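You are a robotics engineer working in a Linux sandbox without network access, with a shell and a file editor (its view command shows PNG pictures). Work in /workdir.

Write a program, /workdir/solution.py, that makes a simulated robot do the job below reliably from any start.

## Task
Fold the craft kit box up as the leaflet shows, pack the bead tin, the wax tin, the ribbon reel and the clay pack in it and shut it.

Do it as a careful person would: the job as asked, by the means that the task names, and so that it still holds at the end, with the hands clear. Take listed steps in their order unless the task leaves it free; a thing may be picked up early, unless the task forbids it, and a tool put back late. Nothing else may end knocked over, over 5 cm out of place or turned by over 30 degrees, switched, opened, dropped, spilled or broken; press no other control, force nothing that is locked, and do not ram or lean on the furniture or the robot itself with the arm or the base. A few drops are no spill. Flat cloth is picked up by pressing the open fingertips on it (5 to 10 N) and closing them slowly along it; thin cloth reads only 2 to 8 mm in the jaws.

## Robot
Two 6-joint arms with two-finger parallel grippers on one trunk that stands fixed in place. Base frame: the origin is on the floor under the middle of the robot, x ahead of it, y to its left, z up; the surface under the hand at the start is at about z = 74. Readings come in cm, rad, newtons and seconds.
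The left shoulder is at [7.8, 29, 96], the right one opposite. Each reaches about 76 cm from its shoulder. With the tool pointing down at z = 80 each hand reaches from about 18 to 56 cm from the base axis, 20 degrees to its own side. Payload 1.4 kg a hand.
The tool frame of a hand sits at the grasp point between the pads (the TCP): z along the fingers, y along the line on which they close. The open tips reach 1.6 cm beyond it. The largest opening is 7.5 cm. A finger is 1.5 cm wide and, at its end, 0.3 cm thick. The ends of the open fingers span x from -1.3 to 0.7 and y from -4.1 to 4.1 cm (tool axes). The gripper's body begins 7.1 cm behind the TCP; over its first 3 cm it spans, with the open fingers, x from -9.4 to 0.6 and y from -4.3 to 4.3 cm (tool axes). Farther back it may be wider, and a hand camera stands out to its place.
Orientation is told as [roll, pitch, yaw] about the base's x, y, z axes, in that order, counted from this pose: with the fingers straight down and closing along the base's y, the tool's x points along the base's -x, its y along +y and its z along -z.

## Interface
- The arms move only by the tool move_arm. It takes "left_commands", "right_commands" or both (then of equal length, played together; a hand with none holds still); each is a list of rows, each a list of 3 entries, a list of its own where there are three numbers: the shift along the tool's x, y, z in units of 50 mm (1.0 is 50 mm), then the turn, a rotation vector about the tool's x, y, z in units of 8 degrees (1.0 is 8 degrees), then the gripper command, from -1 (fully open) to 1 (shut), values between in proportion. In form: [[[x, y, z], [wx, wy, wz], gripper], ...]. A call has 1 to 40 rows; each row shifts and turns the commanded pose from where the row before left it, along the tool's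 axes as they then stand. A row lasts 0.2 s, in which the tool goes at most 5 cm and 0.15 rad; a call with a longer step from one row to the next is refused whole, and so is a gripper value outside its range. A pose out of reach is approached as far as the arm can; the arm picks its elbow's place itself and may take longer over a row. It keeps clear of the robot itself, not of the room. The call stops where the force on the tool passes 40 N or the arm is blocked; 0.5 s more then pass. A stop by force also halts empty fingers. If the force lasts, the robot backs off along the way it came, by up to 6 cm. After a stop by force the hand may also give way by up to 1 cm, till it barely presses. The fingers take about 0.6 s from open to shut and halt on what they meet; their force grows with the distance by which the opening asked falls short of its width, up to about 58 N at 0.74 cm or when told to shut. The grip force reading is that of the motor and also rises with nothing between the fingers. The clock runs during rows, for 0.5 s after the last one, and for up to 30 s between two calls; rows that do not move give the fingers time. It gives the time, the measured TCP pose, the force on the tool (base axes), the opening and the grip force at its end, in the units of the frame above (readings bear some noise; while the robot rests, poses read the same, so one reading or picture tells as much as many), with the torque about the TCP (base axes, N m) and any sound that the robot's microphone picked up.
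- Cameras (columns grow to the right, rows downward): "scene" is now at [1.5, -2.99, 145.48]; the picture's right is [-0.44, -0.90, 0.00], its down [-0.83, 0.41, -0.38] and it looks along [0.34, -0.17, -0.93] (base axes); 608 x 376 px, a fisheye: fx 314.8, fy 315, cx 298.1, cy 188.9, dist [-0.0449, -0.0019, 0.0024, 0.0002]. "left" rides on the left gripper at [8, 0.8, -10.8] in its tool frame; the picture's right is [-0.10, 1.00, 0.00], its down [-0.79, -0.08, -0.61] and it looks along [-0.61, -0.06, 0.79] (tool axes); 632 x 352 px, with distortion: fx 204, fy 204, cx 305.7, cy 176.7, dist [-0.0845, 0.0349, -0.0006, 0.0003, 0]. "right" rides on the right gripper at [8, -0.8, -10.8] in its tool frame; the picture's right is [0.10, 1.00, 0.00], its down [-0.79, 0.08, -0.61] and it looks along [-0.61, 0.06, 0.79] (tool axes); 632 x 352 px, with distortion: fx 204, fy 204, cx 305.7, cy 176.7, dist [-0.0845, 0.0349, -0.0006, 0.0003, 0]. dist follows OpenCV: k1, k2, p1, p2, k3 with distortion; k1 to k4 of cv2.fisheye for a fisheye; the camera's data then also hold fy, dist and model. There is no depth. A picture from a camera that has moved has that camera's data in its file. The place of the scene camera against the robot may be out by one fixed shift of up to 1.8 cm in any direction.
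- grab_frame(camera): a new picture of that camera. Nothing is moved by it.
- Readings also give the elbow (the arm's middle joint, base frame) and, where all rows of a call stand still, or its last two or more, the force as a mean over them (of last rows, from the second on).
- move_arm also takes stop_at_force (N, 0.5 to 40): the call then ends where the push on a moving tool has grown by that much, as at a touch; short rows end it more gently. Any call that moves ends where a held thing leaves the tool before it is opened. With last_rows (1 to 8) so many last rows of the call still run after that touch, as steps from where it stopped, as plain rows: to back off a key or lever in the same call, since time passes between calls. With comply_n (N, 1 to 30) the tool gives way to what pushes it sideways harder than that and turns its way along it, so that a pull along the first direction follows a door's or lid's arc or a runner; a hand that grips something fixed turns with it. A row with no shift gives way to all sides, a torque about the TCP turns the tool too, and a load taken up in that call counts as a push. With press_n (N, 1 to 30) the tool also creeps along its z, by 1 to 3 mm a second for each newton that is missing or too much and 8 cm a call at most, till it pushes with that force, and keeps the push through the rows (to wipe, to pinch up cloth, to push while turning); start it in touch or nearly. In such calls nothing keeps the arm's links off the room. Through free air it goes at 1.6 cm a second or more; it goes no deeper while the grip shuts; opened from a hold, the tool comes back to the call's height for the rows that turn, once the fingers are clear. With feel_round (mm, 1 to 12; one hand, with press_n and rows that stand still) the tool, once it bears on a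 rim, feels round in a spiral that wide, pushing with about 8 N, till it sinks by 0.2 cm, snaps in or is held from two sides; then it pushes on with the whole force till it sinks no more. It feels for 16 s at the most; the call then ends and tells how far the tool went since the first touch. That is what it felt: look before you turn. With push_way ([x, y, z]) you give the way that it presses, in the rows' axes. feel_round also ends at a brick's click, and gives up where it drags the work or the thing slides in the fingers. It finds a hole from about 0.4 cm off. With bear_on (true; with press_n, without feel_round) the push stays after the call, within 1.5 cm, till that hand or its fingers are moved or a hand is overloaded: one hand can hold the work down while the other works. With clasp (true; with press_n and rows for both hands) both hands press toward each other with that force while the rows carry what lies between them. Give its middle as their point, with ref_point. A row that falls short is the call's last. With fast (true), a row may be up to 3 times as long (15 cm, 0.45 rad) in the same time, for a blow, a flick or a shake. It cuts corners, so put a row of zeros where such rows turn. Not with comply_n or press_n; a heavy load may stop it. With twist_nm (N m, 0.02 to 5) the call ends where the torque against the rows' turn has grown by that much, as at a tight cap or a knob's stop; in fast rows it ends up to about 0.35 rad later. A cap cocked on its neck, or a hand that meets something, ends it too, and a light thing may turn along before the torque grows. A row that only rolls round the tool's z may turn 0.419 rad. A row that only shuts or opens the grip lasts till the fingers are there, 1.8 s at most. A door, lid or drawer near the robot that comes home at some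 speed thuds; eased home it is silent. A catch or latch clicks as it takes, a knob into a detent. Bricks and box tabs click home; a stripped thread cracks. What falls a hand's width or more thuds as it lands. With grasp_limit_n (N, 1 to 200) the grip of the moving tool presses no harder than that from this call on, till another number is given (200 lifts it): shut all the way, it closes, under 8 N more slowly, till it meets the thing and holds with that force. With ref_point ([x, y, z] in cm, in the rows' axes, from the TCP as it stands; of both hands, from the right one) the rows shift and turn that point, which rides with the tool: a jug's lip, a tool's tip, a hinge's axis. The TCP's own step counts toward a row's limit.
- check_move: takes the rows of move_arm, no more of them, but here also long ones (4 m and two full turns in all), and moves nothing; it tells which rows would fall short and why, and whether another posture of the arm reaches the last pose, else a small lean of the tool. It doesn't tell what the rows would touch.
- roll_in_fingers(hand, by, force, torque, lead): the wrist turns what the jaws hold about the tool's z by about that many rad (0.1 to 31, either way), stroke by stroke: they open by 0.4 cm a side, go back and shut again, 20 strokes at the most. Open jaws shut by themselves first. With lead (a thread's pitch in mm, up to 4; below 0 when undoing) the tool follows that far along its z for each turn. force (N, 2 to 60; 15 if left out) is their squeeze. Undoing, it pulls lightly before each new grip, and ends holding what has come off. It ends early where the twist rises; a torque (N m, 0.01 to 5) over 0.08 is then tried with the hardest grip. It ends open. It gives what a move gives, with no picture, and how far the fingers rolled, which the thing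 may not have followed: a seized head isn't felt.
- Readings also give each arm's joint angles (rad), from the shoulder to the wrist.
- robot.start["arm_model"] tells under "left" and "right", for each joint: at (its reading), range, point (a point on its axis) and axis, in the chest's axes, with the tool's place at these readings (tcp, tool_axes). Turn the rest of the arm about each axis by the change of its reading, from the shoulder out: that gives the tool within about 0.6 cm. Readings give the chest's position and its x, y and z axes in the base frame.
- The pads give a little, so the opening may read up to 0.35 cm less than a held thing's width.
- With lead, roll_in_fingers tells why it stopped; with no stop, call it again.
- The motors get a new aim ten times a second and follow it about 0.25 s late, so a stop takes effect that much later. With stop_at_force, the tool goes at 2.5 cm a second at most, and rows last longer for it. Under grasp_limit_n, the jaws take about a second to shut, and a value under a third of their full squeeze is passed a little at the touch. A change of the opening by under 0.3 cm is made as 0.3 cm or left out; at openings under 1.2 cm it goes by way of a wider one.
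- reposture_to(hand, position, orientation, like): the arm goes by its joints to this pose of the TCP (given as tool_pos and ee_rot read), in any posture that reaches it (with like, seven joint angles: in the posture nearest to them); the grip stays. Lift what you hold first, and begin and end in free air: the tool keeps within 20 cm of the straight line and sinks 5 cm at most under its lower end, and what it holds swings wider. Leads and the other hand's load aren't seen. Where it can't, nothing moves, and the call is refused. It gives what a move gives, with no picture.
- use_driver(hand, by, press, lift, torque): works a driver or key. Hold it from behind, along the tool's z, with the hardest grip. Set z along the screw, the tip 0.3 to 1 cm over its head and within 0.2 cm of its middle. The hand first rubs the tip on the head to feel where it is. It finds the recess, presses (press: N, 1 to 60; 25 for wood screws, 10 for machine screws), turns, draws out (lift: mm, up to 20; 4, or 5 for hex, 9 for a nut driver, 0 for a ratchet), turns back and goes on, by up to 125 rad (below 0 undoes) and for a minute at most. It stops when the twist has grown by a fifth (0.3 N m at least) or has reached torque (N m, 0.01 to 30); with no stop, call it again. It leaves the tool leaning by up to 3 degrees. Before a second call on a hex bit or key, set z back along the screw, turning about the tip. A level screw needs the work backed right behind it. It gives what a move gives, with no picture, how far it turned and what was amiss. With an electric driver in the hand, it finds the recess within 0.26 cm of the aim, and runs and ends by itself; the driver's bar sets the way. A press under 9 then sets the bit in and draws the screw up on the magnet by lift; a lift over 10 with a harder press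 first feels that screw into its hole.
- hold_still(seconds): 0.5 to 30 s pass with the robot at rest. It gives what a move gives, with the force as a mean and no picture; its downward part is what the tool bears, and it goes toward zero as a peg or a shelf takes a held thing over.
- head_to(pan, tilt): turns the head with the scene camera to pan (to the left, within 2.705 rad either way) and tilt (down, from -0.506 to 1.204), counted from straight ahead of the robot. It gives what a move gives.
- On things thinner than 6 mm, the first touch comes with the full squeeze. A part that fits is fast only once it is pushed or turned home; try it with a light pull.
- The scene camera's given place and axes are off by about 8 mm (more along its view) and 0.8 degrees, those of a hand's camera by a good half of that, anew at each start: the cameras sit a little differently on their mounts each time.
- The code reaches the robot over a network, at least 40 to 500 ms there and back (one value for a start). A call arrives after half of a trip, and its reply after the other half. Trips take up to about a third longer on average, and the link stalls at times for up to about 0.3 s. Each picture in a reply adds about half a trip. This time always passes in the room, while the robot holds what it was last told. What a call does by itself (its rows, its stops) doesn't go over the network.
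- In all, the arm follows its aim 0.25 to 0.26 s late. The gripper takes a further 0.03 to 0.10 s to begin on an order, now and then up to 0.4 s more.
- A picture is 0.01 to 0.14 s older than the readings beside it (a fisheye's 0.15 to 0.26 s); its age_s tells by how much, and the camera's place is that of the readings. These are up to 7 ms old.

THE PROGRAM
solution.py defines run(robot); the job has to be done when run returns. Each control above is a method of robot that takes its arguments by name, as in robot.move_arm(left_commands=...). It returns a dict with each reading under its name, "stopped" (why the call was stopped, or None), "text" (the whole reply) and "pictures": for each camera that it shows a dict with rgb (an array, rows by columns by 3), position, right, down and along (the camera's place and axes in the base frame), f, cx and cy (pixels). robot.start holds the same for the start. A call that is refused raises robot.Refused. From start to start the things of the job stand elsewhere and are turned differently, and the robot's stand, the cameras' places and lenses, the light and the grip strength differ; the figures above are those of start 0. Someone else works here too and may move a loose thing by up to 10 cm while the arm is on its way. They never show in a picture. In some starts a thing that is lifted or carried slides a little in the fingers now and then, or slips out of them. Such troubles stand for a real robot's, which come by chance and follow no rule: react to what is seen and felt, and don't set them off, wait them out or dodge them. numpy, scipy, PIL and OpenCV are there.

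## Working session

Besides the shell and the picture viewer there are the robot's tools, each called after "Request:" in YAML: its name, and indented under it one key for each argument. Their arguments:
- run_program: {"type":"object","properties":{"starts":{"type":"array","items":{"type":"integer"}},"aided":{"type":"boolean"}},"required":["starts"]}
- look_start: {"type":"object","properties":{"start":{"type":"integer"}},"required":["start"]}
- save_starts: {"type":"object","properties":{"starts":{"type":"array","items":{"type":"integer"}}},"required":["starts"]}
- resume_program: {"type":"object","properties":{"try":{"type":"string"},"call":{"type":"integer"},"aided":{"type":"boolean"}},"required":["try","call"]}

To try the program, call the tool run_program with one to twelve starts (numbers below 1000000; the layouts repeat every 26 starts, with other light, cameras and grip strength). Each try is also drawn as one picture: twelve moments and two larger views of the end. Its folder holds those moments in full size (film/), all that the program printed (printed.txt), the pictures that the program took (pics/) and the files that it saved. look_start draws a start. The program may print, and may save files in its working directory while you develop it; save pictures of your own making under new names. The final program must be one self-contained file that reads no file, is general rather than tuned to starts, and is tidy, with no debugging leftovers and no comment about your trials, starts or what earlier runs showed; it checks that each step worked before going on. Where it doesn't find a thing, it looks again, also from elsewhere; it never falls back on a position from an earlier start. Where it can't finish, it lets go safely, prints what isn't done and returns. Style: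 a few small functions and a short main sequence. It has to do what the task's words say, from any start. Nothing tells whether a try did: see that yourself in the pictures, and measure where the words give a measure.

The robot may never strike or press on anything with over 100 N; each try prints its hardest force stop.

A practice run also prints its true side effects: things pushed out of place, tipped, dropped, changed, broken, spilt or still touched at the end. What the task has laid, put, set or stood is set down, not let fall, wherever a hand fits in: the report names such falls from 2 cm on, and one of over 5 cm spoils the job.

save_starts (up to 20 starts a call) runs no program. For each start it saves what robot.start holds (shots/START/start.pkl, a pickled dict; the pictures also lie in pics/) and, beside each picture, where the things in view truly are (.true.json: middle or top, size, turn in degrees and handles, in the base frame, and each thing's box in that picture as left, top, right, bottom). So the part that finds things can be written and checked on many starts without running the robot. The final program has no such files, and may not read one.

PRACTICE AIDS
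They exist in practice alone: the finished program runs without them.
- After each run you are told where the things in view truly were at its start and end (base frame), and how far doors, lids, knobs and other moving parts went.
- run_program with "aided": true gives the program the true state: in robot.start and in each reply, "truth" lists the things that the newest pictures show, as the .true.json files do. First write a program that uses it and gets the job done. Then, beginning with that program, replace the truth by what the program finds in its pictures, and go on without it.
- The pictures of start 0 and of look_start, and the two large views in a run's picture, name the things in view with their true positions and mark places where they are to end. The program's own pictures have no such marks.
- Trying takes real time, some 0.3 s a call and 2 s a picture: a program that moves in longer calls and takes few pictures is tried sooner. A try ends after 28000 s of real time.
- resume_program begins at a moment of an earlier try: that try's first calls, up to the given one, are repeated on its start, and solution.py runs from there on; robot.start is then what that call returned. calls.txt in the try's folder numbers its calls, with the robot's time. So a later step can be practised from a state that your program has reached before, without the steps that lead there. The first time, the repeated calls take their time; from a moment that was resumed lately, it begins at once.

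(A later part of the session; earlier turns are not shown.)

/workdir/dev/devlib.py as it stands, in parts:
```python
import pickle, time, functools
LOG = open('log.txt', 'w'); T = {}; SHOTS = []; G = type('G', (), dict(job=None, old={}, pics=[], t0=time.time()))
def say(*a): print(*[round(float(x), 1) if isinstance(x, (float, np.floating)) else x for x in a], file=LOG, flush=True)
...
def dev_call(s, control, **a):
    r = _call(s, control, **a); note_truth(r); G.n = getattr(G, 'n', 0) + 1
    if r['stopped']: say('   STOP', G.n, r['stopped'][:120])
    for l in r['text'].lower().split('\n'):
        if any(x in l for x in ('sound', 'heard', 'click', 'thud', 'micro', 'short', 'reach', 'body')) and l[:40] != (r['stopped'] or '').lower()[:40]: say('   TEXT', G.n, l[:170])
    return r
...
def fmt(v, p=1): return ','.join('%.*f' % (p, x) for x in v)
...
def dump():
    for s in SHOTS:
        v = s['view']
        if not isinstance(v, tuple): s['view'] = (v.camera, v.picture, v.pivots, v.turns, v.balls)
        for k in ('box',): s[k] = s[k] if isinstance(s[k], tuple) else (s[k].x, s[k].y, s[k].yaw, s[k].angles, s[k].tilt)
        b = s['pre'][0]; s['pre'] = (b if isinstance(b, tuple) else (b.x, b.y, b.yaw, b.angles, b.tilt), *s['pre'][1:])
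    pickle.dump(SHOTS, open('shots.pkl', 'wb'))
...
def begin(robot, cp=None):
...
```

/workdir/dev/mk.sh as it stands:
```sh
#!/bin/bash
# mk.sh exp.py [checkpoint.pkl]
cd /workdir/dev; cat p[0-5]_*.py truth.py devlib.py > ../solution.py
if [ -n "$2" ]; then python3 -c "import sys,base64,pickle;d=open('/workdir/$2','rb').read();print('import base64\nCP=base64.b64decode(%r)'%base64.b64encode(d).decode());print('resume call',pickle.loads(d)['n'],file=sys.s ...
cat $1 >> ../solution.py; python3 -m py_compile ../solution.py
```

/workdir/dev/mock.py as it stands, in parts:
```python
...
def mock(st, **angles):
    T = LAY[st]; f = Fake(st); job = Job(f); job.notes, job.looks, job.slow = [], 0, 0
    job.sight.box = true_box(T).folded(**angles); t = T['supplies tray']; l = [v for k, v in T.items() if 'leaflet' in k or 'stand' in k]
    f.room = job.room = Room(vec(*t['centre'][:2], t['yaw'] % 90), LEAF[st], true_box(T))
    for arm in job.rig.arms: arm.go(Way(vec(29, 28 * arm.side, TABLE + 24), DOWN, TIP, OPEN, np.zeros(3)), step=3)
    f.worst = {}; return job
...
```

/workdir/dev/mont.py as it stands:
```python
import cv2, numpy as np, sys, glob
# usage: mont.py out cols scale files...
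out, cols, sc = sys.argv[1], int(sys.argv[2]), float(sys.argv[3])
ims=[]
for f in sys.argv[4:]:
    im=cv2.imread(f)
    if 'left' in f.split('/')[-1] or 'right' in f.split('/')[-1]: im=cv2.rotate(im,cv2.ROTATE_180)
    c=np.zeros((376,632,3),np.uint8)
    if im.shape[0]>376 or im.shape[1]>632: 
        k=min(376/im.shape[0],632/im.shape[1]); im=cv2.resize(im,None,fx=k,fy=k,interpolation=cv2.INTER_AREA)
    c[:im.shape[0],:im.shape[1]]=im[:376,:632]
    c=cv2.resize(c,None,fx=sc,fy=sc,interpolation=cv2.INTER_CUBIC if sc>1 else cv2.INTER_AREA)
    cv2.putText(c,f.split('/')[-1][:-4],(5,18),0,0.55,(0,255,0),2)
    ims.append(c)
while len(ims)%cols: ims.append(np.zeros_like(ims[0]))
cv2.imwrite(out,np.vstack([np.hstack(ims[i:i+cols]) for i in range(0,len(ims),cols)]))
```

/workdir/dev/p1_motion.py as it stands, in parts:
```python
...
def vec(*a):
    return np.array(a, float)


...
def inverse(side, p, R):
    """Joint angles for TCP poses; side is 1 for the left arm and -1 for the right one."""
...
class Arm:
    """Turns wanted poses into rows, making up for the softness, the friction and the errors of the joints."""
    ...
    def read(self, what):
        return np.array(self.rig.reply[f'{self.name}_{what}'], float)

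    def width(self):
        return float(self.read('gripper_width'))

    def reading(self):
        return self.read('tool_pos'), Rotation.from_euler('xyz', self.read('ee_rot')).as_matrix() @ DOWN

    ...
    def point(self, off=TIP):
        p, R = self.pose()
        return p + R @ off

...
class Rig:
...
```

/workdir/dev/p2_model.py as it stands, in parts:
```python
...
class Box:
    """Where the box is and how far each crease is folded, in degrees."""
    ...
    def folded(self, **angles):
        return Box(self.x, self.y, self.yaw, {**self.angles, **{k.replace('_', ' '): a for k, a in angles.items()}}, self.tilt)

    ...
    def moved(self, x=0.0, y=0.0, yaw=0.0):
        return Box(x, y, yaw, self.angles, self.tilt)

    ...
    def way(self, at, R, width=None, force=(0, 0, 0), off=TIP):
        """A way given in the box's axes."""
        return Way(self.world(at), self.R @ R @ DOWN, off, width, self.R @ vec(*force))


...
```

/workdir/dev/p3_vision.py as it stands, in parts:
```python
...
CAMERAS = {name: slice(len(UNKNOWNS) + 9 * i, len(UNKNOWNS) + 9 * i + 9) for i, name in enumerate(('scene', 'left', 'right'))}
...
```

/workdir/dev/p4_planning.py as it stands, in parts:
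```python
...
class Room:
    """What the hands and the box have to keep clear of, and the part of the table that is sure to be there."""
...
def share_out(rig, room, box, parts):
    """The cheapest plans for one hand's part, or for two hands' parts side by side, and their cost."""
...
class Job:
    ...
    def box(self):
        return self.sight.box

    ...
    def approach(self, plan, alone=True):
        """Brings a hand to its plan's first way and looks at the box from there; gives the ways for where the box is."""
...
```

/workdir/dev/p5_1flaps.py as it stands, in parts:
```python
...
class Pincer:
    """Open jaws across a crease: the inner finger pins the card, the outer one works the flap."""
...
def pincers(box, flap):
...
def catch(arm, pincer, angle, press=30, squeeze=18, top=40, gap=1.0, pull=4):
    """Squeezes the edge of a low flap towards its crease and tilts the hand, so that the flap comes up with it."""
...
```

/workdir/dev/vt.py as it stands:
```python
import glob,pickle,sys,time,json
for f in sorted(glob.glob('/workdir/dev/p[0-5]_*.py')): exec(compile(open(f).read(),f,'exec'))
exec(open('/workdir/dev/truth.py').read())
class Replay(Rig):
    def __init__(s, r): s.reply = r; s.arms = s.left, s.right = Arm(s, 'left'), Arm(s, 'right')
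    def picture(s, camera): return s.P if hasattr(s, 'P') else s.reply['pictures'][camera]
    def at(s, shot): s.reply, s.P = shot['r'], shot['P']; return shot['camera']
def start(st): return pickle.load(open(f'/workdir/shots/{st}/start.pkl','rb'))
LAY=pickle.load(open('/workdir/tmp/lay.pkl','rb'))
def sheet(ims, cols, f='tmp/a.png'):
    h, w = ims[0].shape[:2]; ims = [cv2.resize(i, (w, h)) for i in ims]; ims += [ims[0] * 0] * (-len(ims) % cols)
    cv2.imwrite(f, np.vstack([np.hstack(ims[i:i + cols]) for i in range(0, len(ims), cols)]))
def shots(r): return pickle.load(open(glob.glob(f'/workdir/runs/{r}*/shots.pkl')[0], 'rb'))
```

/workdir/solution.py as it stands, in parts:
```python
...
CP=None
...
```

```bash
cd /workdir; python3 dev/mont.py tmp/a.png 3 0.9 runs/049_start0/look00{9,8}.jpg runs/049_start0/look01{0,2,3}.jpg runs/049_start0/look024.jpg runs/049_start1/look06{2,3,8}.jpg
```

```text
(no output)
```

View /workdir/tmp/a.png

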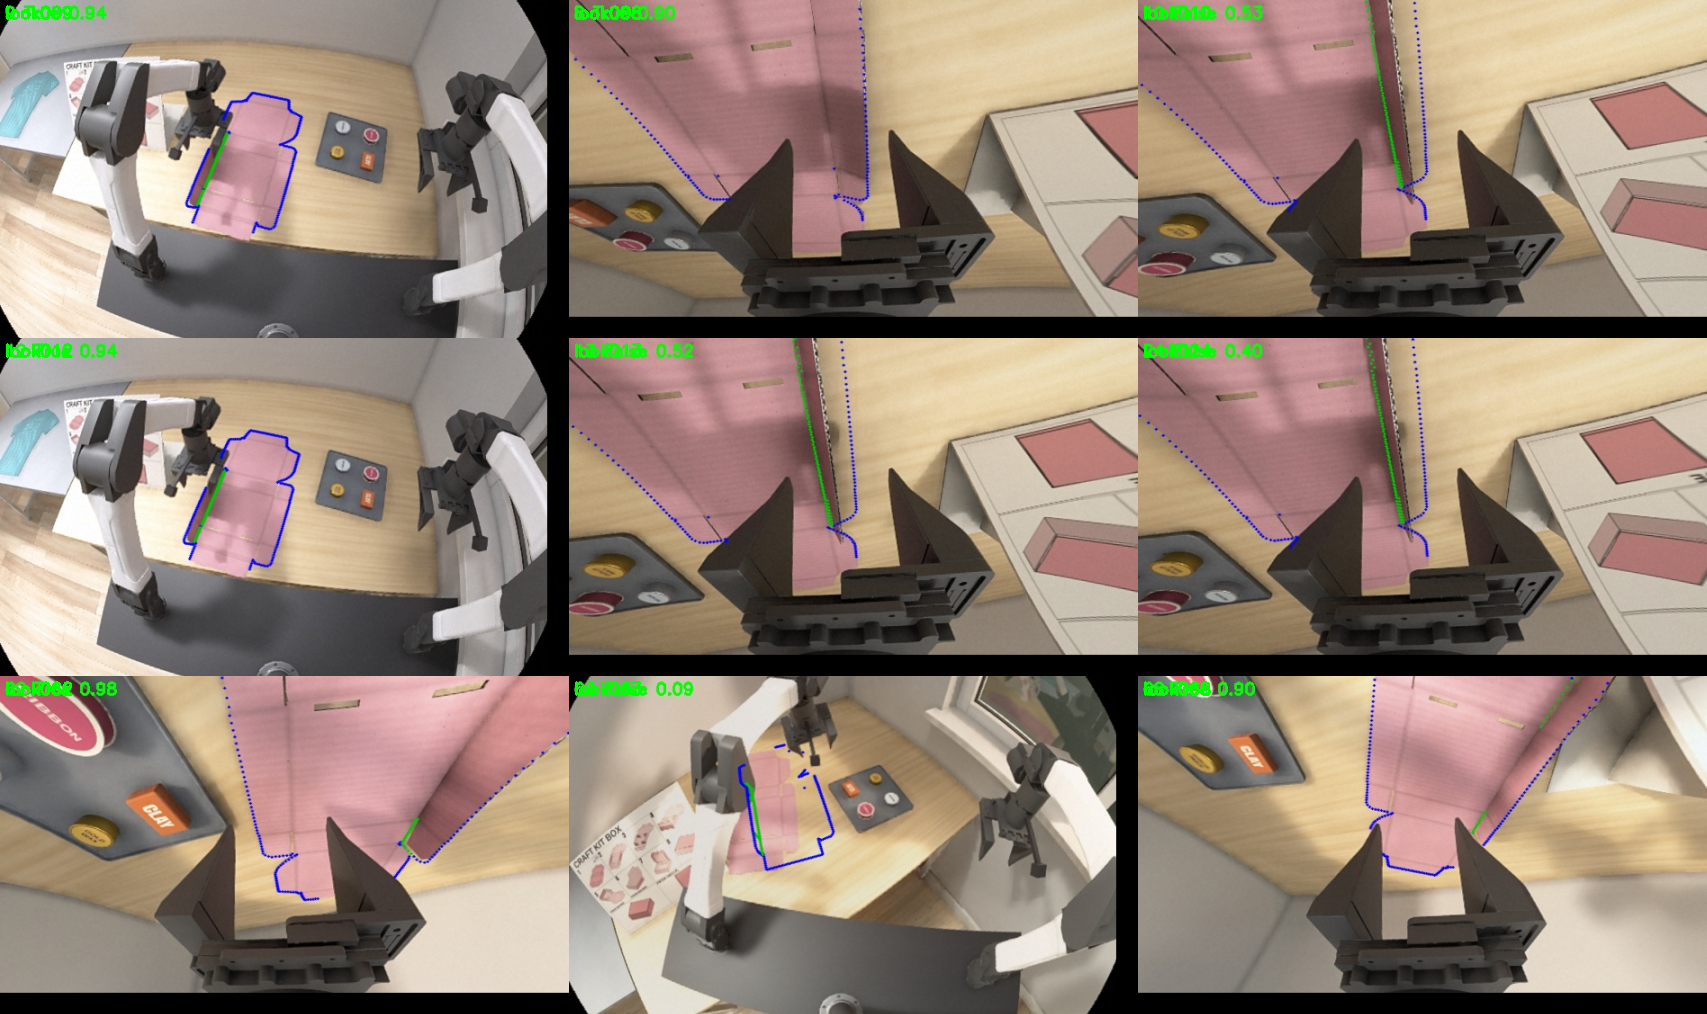

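```bash
cd /workdir; ls runs/049_start1 | grep -v look; sed -n '166,186p' runs/049_start1/calls.txt | cut -c1-260; python3 dev/mont.py tmp/a.png 3 0.9 runs/049_start1/look0{60,62,63,64,66,67}.jpg
```

```text
calls.txt
film
film.png
log.txt
pics
printed.txt
shots.pkl
solution.py
166 307.9 s grab_frame
167 310.5 s move_arm
168 310.6 s grab_frame
169 314.0 s move_arm
170 317.4 s move_arm
171 322.4 s move_arm
172 324.9 s move_arm
173 326.2 s move_arm
174 329.3 s move_arm
175 331.2 s move_arm
176 331.3 s grab_frame
177 332.5 s grab_frame
178 333.7 s grab_frame
179 337.1 s move_arm
180 337.3 s grab_frame
181 339.8 s move_arm
182 341.9 s move_arm
183 344.4 s move_arm
184 344.6 s grab_frame
185 345.0 s grab_frame
186 346.9 s move_arm
```

View /workdir/tmp/a.png

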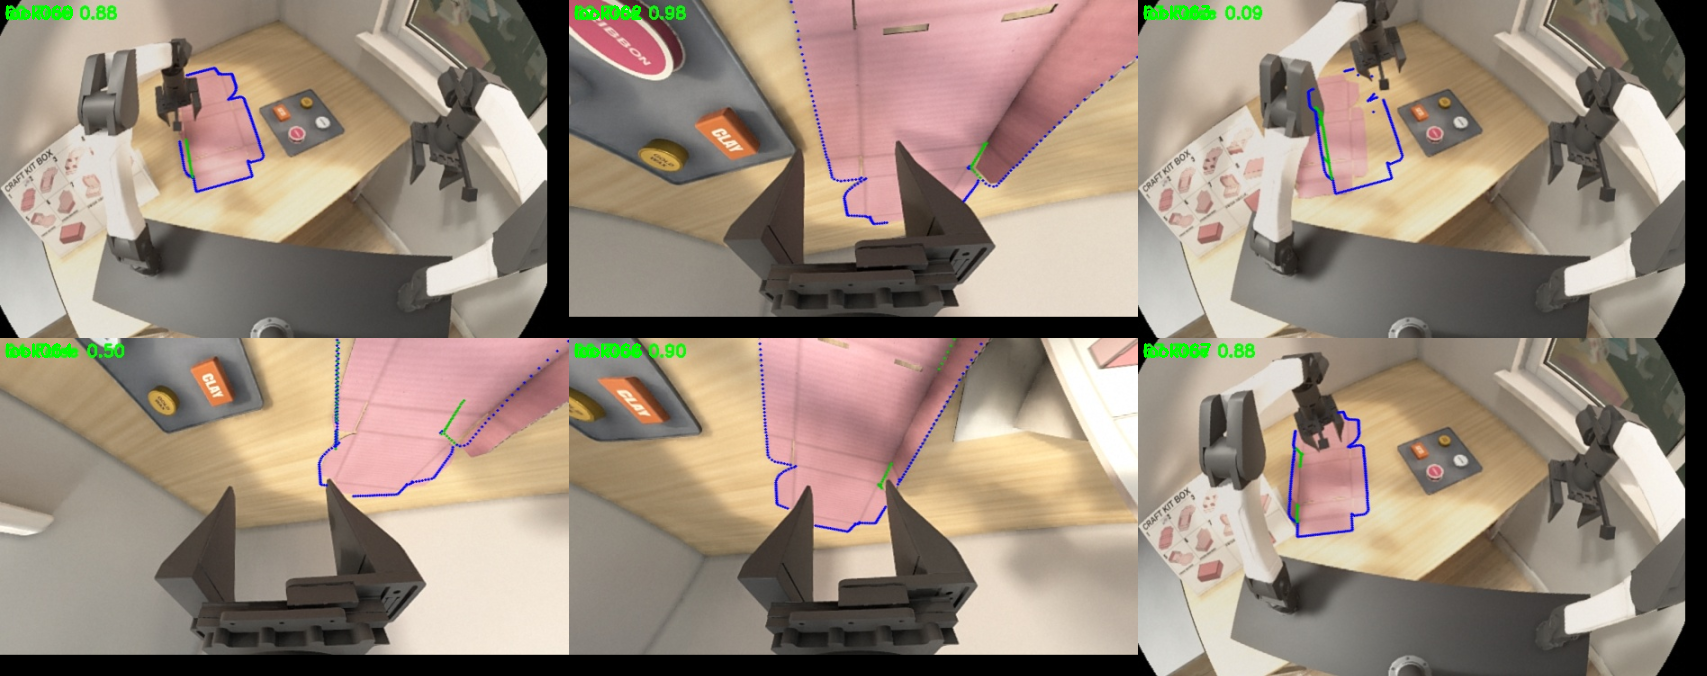

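```bash
cd /workdir; cat > tmp/q.py <<'E'
exec(open('/workdir/dev/vt.py').read())
S=shots('049_start1')
for i in (58,59,61,62,64,66,68,70,72,74):
    c,P,piv,ax,balls=S[i]['view']
    if c!='scene': print(i,c,P['position'],P['along'].round(2),P['right'].round(2), vec(*S[i]['box'][:3]), S[i]['errors'][CAMERAS['left']])
E
python3 tmp/q.py; head -c 600 runs/049_start1/printed.txt; ls runs/049_start1/pics | head -3
```

```text
000_left.json
000_left.png
000_right.jsonTraceback (most recent call last):
  File "/workdir/tmp/q.py", line 4, in <module>
    c,P,piv,ax,balls=S[i]['view']
                     ~^^^
IndexError: list index out of range
```

```bash
cd /workdir; sed -i "s#glob.glob(f'/workdir/runs/{r}\*/shots.pkl')\[0\]#f'/workdir/runs/{r}/shots.pkl'#" dev/vt.py; python3 tmp/q.py; du -sh runs/049_start1; df -h . | tail -1
```

```text
58 left [46.2 35.3 93.9] [ 0.  -0.6 -0.8] [ 1.  0. -0.] [49.2 27.  25.4] [ 0.  -0.3  0.6 -1.1  0.4 -2.6 -0.5 -0.1  0.1]
59 left [36.9 33.1 91. ] [ 0.7  0.3 -0.7] [-0.4  0.9 -0. ] [49.1 27.  26. ] [ 0.1 -0.3  0.5 -0.9  0.5 -2.6 -0.3 -0.1  0. ]
61 left [38.5 29.3 92.4] [ 0.7  0.3 -0.7] [-0.4  0.9  0.1] [49.2 26.9 25.8] [ 0.1 -0.3  0.5 -0.9  0.3 -2.8 -0.3 -0.2  0.1]
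62 left [44.3 12.4 91.3] [ 0.7  0.3 -0.7] [-0.4  0.9  0.1] [49.2 26.8 25.4] [ 0.1 -0.4  0.6 -0.7  0.5 -2.8 -0.2 -0.1  0.1]
64 left [ 45.9  12.1 102.2] [ 0.8  0.2 -0.6] [-0.4  0.9 -0.1] [48.8 28.  32.4] [ 0.1 -0.5  0.6 -0.8  0.2 -2.6 -0.2 -0.1  0. ]
66 left [ 36.9  28.8 101.8] [ 0.6  0.3 -0.7] [-0.5  0.8 -0.1] [44.9 34.4 16.5] [ 0.1 -0.4  0.5 -0.7  0.6 -2.8 -0.2 -0.1  0.1]
68 left [ 37.7  23.9 102. ] [ 0.6  0.3 -0.7] [-0.5  0.8 -0.1] [44.9 34.5 16.7] [ 0.1 -0.4  0.5 -0.8  0.7 -2.7 -0.3 -0.1  0.2]
72 left [ 36.8  28.7 101.9] [ 0.6  0.3 -0.7] [-0.5  0.8 -0.1] [44.9 34.4 16.5] [ 0.1 -0.4  0.5 -0.7  0.7 -2.6 -0.3  0.   0.1]
74 left [ 38.   23.9 101.9] [ 0.6  0.3 -0.7] [-0.5  0.8 -0.1] [44.9 34.5 16.7] [ 0.1 -0.4  0.5 -0.6  0.6 -2.5 -0.4  0.   0.1]
206M	runs/049_start1
/dev/vda        252G  2.6G   79G   4% /
```

```bash
cd /workdir; cat > tmp/q.py <<'E'
exec(open('/workdir/dev/mock.py').read().split("if __name__")[0])
job=mock(1); job.sight.box=Box(49.2,26.8,25.4,{'left side':80})
c,(plan,)=share_out(job.rig,job.room,job.box,[pincers(job.box.moved(),'right side')]); print(c,plan.notes,plan.arm.name)
job.approach(plan); arm=plan.arm
go=Arm.reach
def reach(s,p,R,w):
    print(p,inverse(1,p,R).round(2).tolist(),round(w,1)); return go(s,p,R,w)
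Arm.reach=reach
Pincer.behind=lambda s,a:2.0
catch(arm,Pincer(job.box,'right side',*plan.notes),0)
E
python3 tmp/q.py | awk 'NR%4==1'
```

```text
1.5 (0, 1, 10) left
[52.9 16.9 77.6] [0.27, 1.09, 0.97, 1.0, 1.72, 0.71] 7.5
[51.2 16.8 71.8] [0.27, 1.18, 1.03, 0.9, 1.7, 0.72] 7.5
[47.4 16.8 65.1] [0.27, 1.31, 1.09, 0.83, 1.64, 0.74] 7.5
[45.6 19.6 67.3] [0.21, 1.18, 1.28, 0.78, 1.63, 0.65] 4.6
[42.7 22.5 67.8] [0.15, 1.08, 1.48, 0.7, 1.61, 0.6] 4.1
[41.1 23.5 67.8] [0.11, 1.02, 1.62, 0.6, 1.55, 0.57] 4.1
[39.8 24.2 67.5] [0.06, 0.97, 1.74, 0.49, 1.48, 0.55] 4.0
[39.  24.6 67. ] [0.01, 0.95, 1.85, 0.37, 1.4, 0.55] 4.0
[37.8 25.8 66.2] [-0.03, 0.96, 1.89, 0.34, 1.4, 0.53] 2.6
[43.7 23.4 68.9] [0.03, 0.93, 1.76, 0.35, 1.37, 0.54] 1.7
[46.6 21.2 70.8] [0.06, 0.91, 1.7, 0.35, 1.34, 0.6] 4.1
[47.1 20.4 71. ] [0.1, 0.93, 1.63, 0.42, 1.38, 0.62] 5.4
[47.9 19.4 71.3] [0.13, 0.96, 1.55, 0.49, 1.42, 0.64] 7.0
[53.4 17.5 80.6] [0.16, 0.82, 1.39, 0.6, 1.45, 0.66] 7.5
```

```bash
cd /workdir; python3 - <<'E'
s=open('dev/devlib.py').read()
s=s.replace("""    if r['stopped']: say(""","""    for arm in getattr(s, 'arms', ()):
        if arm.name + '_commands' in a:
            (p, R), (p0, R0) = arm.reading(), arm.aim
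            print(G.n, arm.name[0], 'rows', len(a[arm.name + '_commands']), 't%.1f' % r['time_s'], 'at', fmt(arm.point(arm.way.off)), 'miss', fmt(arm.point(arm.way.off) - arm.way.at), 'lead', fmt(p0 - p), '%.0f deg' % np.degrees(Rotation.from_matrix(R.T @ R0).magnitude()),
                  'want', fmt(arm.way.force, 0), 'F', fmt(arm.read('ft_force'), 0), 'w%.1f/%.1f' % (arm.width(), arm.way.width), 'g%.0f' % arm.read('grip_force'), file=CALLS, flush=True)
    if r['stopped']: say(""")
s=s.replace("LOG = open('log.txt', 'w');","LOG = open('log.txt', 'w'); CALLS = open('moves.txt', 'w');")
open('dev/devlib.py','w').write(s)
E
cat > tmp/q.py <<'E'
exec(open('/workdir/dev/vt.py').read())
S=shots('049_start1'); s=S[63]; b,e,d=s['pre']
room=Room(vec(58.3,-.7,35.4),vec(19.2,58.5,44.4),Box(33.3,11.1,43))
pickle.dump(dict(n=168,box=b,errors=e,doubt=d,fingers={'left':[],'right':[]},room=room.__dict__,packed=False,T={}),open('tmp/cp.pkl','wb')); print(b)
E
python3 tmp/q.py
cat > dev/x2.py <<'E'
@guarded
def run(robot):
    job = begin(robot, CP); arm = job.rig.left
    inner = Rig.call
    def call(s, control, **a):
        if control == 'move_arm':
            t = robot.check_move(left_commands=a['left_commands'])['text']; say('check', t[:300])
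        r = inner(s, control, **a); say('   ', r['text'][:r['text'].find('time_s')][:300]); return r
    Rig.call = call
    catch(arm, Pincer(job.box.folded(right_side=0), 'right side', 0, 1, 10), 0)
E
dev/mk.sh x2.py tmp/cp.pkl
```

```text
(49.1614899785023, 26.775733745638775, 25.42584873004046, {'base': 0.0, 'front': 0.006319850498450908, 'top': 0.006128169762583947, 'inner': 0.005588557195912993, 'back': -0.004719194722127731, 'lid': -0.013818324124464041, 'tuck': -0.0035367011662712695, 'left side': 77.80546682098998, 'left front ear': -0.019226115734338443, 'left back ear': -0.009923514963740259, 'left wing': -0.006830546737840859, 'right side': -0.03044421530085838, 'right front ear': -0.006664784573342404, 'right back ear': 0.005506128077265091, 'right wing': 0.015415956331102373}, -0.037067951959930096)resume call 168
```

Request:
resume_program:
  try: "049_start1"
  call: 168
  aided: true

```text
start 1: the program ran to its end; ended at 342 s after 18 calls; force stops 2, the hardest at 40 N; side effects: none; picture: runs/050_start1/film.png
truly, at the start (base frame, cm): craft kit box middle [33.3, 11.1, 74.1], turned -47.0 degrees; bead tin middle [58.0, -7.2, 75.3], turned 36.0 degrees; craft kit box inside top [33.4, 11.2, 74.3], turned -47.0 degrees; wax tin middle [65.7, -1.6, 75.3], turned 36.0 degrees; ribbon reel middle [52.3, 0.5, 75.3], turned 36.0 degrees; clay pack middle [60.0, 6.2, 75.3], turned 36.0 degrees; craft kit box left side middle [25.7, 19.2, 74.1], turned to 0.0 degrees (shut 90.0, open 0.0); craft kit box front wall middle [25.9, 4.2, 74.1], turned to -0.0 degrees (shut 90.0, open 0.0); craft kit box back wall middle [40.6, 18.0, 74.1], turned to -0.0 degrees (shut 90.0, open 0.0); craft kit box wall top middle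 [23.9, 2.4, 74.1], turned to -0.0 degrees (shut 90.0, open 0.0); craft kit box left front ear middle [18.2, 12.2, 74.1], turned to -0.0 degrees (shut 90.0, open 0.0); craft kit box left back ear middle [33.1, 26.0, 74.1], turned to 0.0 degrees (shut 90.0, open 0.0); craft kit box right side middle [40.8, 3.0, 74.1], turned to 0.0 degrees (shut 90.0, open 0.0); craft kit box inner wall middle [21.9, 0.5, 74.1], turned to -0.0 degrees (shut 90.0, open 0.0); craft kit box right front ear middle [33.3, -4.0, 74.1], turned to -0.0 degrees (shut 90.0, open 0.0); craft kit box right back ear middle [48.1, 9.8, 74.1], turned to 0.0 degrees (shut 90.0, open 0.0)
truly, at the end (base frame, cm): craft kit box middle [49.3, 27.5, 74.2], turned -65.0 degrees; bead tin middle [58.0, -7.2, 75.3], turned 36.0 degrees; craft kit box inside top [49.4, 27.6, 74.3], turned -65.0 degrees; wax tin middle [65.7, -1.6, 75.3], turned 36.0 degrees; ribbon reel middle [52.3, 0.5, 75.3], turned 36.0 degrees; clay pack middle [60.0, 6.2, 75.3], turned 36.0 degrees; craft kit box right side middle [53.8, 17.6, 75.1], turned to 23.9 degrees (shut 90.0, open 0.0); craft kit box right front ear middle [44.5, 13.3, 75.1], turned to 0.0 degrees (shut 90.0, open 0.0); craft kit box right back ear middle [62.9, 21.9, 75.1], turned to 0.1 degrees (shut 90.0, open 0.0); craft kit box front wall middle [40.1, 23.2, 74.2], turned to 0.1 degrees (shut 90.0, open 0.0); craft kit box back wall middle [58.4, 31.7, 74.2], turned to -0.0 degrees (shut 90.0, open 0.0); craft kit box wall top middle [37.6, 22.1, 74.2], turned to -0.0 degrees (shut 90.0, open 0.0); craft kit box inner wall middle [35.2, 21.0, 74.2], turned to -0.0 degrees (shut 90.0, open 0.0); supplies tray middle [59.0, -0.5, 74.5], turned 36.0 degrees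; craft kit box left side middle [45.5, 35.7, 76.5], turned to 80.2 degrees (shut 90.0, open 0.0); craft kit box right lid wing middle [71.6, 26.7, 74.2], turned to 0.0 degrees (shut 90.0, open 0.0)
truly, parts that move: craft kit box left side turns from 90 (shut) to 0 (open) degrees: 0 at the start, 0 to 145.4 on the way, 80.2 at the end; craft kit box front wall turns from 90 (shut) to 0 (open) degrees: -0 at the start, -0 to 0.1 on the way, 0.1 at the end; craft kit box back wall turns from 90 (shut) to 0 (open) degrees: -0 at the start, -0 to 0.1 on the way, -0 at the end; craft kit box wall top turns from 90 (shut) to 0 (open) degrees: -0 at the start, -0 to -0 on the way, -0 at the end; craft kit box left front ear turns from 90 (shut) to 0 (open) degrees: -0 at the start, -22.4 to 0.1 on the way, -9.9 at the end; craft kit box left back ear turns from 90 (shut) to 0 (open) degrees: 0 at the start, -22.4 to 0 on the way, -9.9 at the end; craft kit box right side turns from 90 (shut) to 0 (open) degrees: 0 at the start, 0 to 24 on the way, 23.9 at the end; craft kit box inner wall turns from 90 (shut) to 0 (open) degrees: -0 at the start, -0 to -0 on the way, -0 at the end
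```

```bash
cd /workdir; cut -c1-330 runs/050_start1/log.txt; cat runs/050_start1/moves.txt
```

```text
check every row is in reach
    
check every row is in reach
    
check every row is in reach
   STOP 173 stopped in row 22 (left hand): the arm was blocked; the commanded pose is now the measured one
    
   STOP 174 stopped (left hand): the held thing left the tool; the commanded pose is now the measured one
    
check every row is in reach
   STOP 175 stopped in row 16 (left hand): the arm was blocked (hand on something outside); the commanded pose is now the measured o
    
    
check every row is in reach
    
check every row is in reach
    
check every row is in reach
    
end real 404
171 l rows 12 t315.7 at 51.1,20.8,73.6 miss -1.1,0.3,-0.7 lead -5.1,-0.4,-9.9 9 deg want 0,0,-30 F -0,3,31 w7.5/7.5 g0
172 l rows 4 t322.2 at 51.1,20.8,73.6 miss -1.1,0.3,-0.7 lead -5.0,-0.4,-9.9 9 deg want 0,0,-30 F 1,2,31 w6.9/4.9 g15
173 l rows 22 t328.7 at 51.9,20.3,74.3 miss -0.0,-0.6,-0.0 lead -13.0,5.5,-10.7 32 deg want -2,4,-30 F 0,0,1 w4.9/5.0 g0
175 l rows 16 t334.0 at 51.6,20.5,74.1 miss -0.3,-0.4,-0.2 lead -13.7,6.0,-10.7 33 deg want -2,4,-30 F -1,2,4 w0.0/0.0 g14
177 l rows 3 t336.3 at 51.9,20.2,74.4 miss -0.1,-0.7,0.1 lead -4.8,2.4,-5.0 14 deg want 0,0,-15 F 1,-2,12 w2.5/2.6 g0
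178 l rows 12 t339.6 at 51.9,20.1,74.4 miss -0.1,-0.8,0.1 lead -4.7,1.9,-5.9 12 deg want 0,0,-15 F -1,-2,16 w7.4/7.5 g0
179 l rows 6 t341.8 at 52.3,20.8,82.4 miss 0.4,-0.1,0.4 lead -0.5,0.0,-1.0 3 deg want 0,0,0 F -2,1,-0 w7.5/7.5 g0
```

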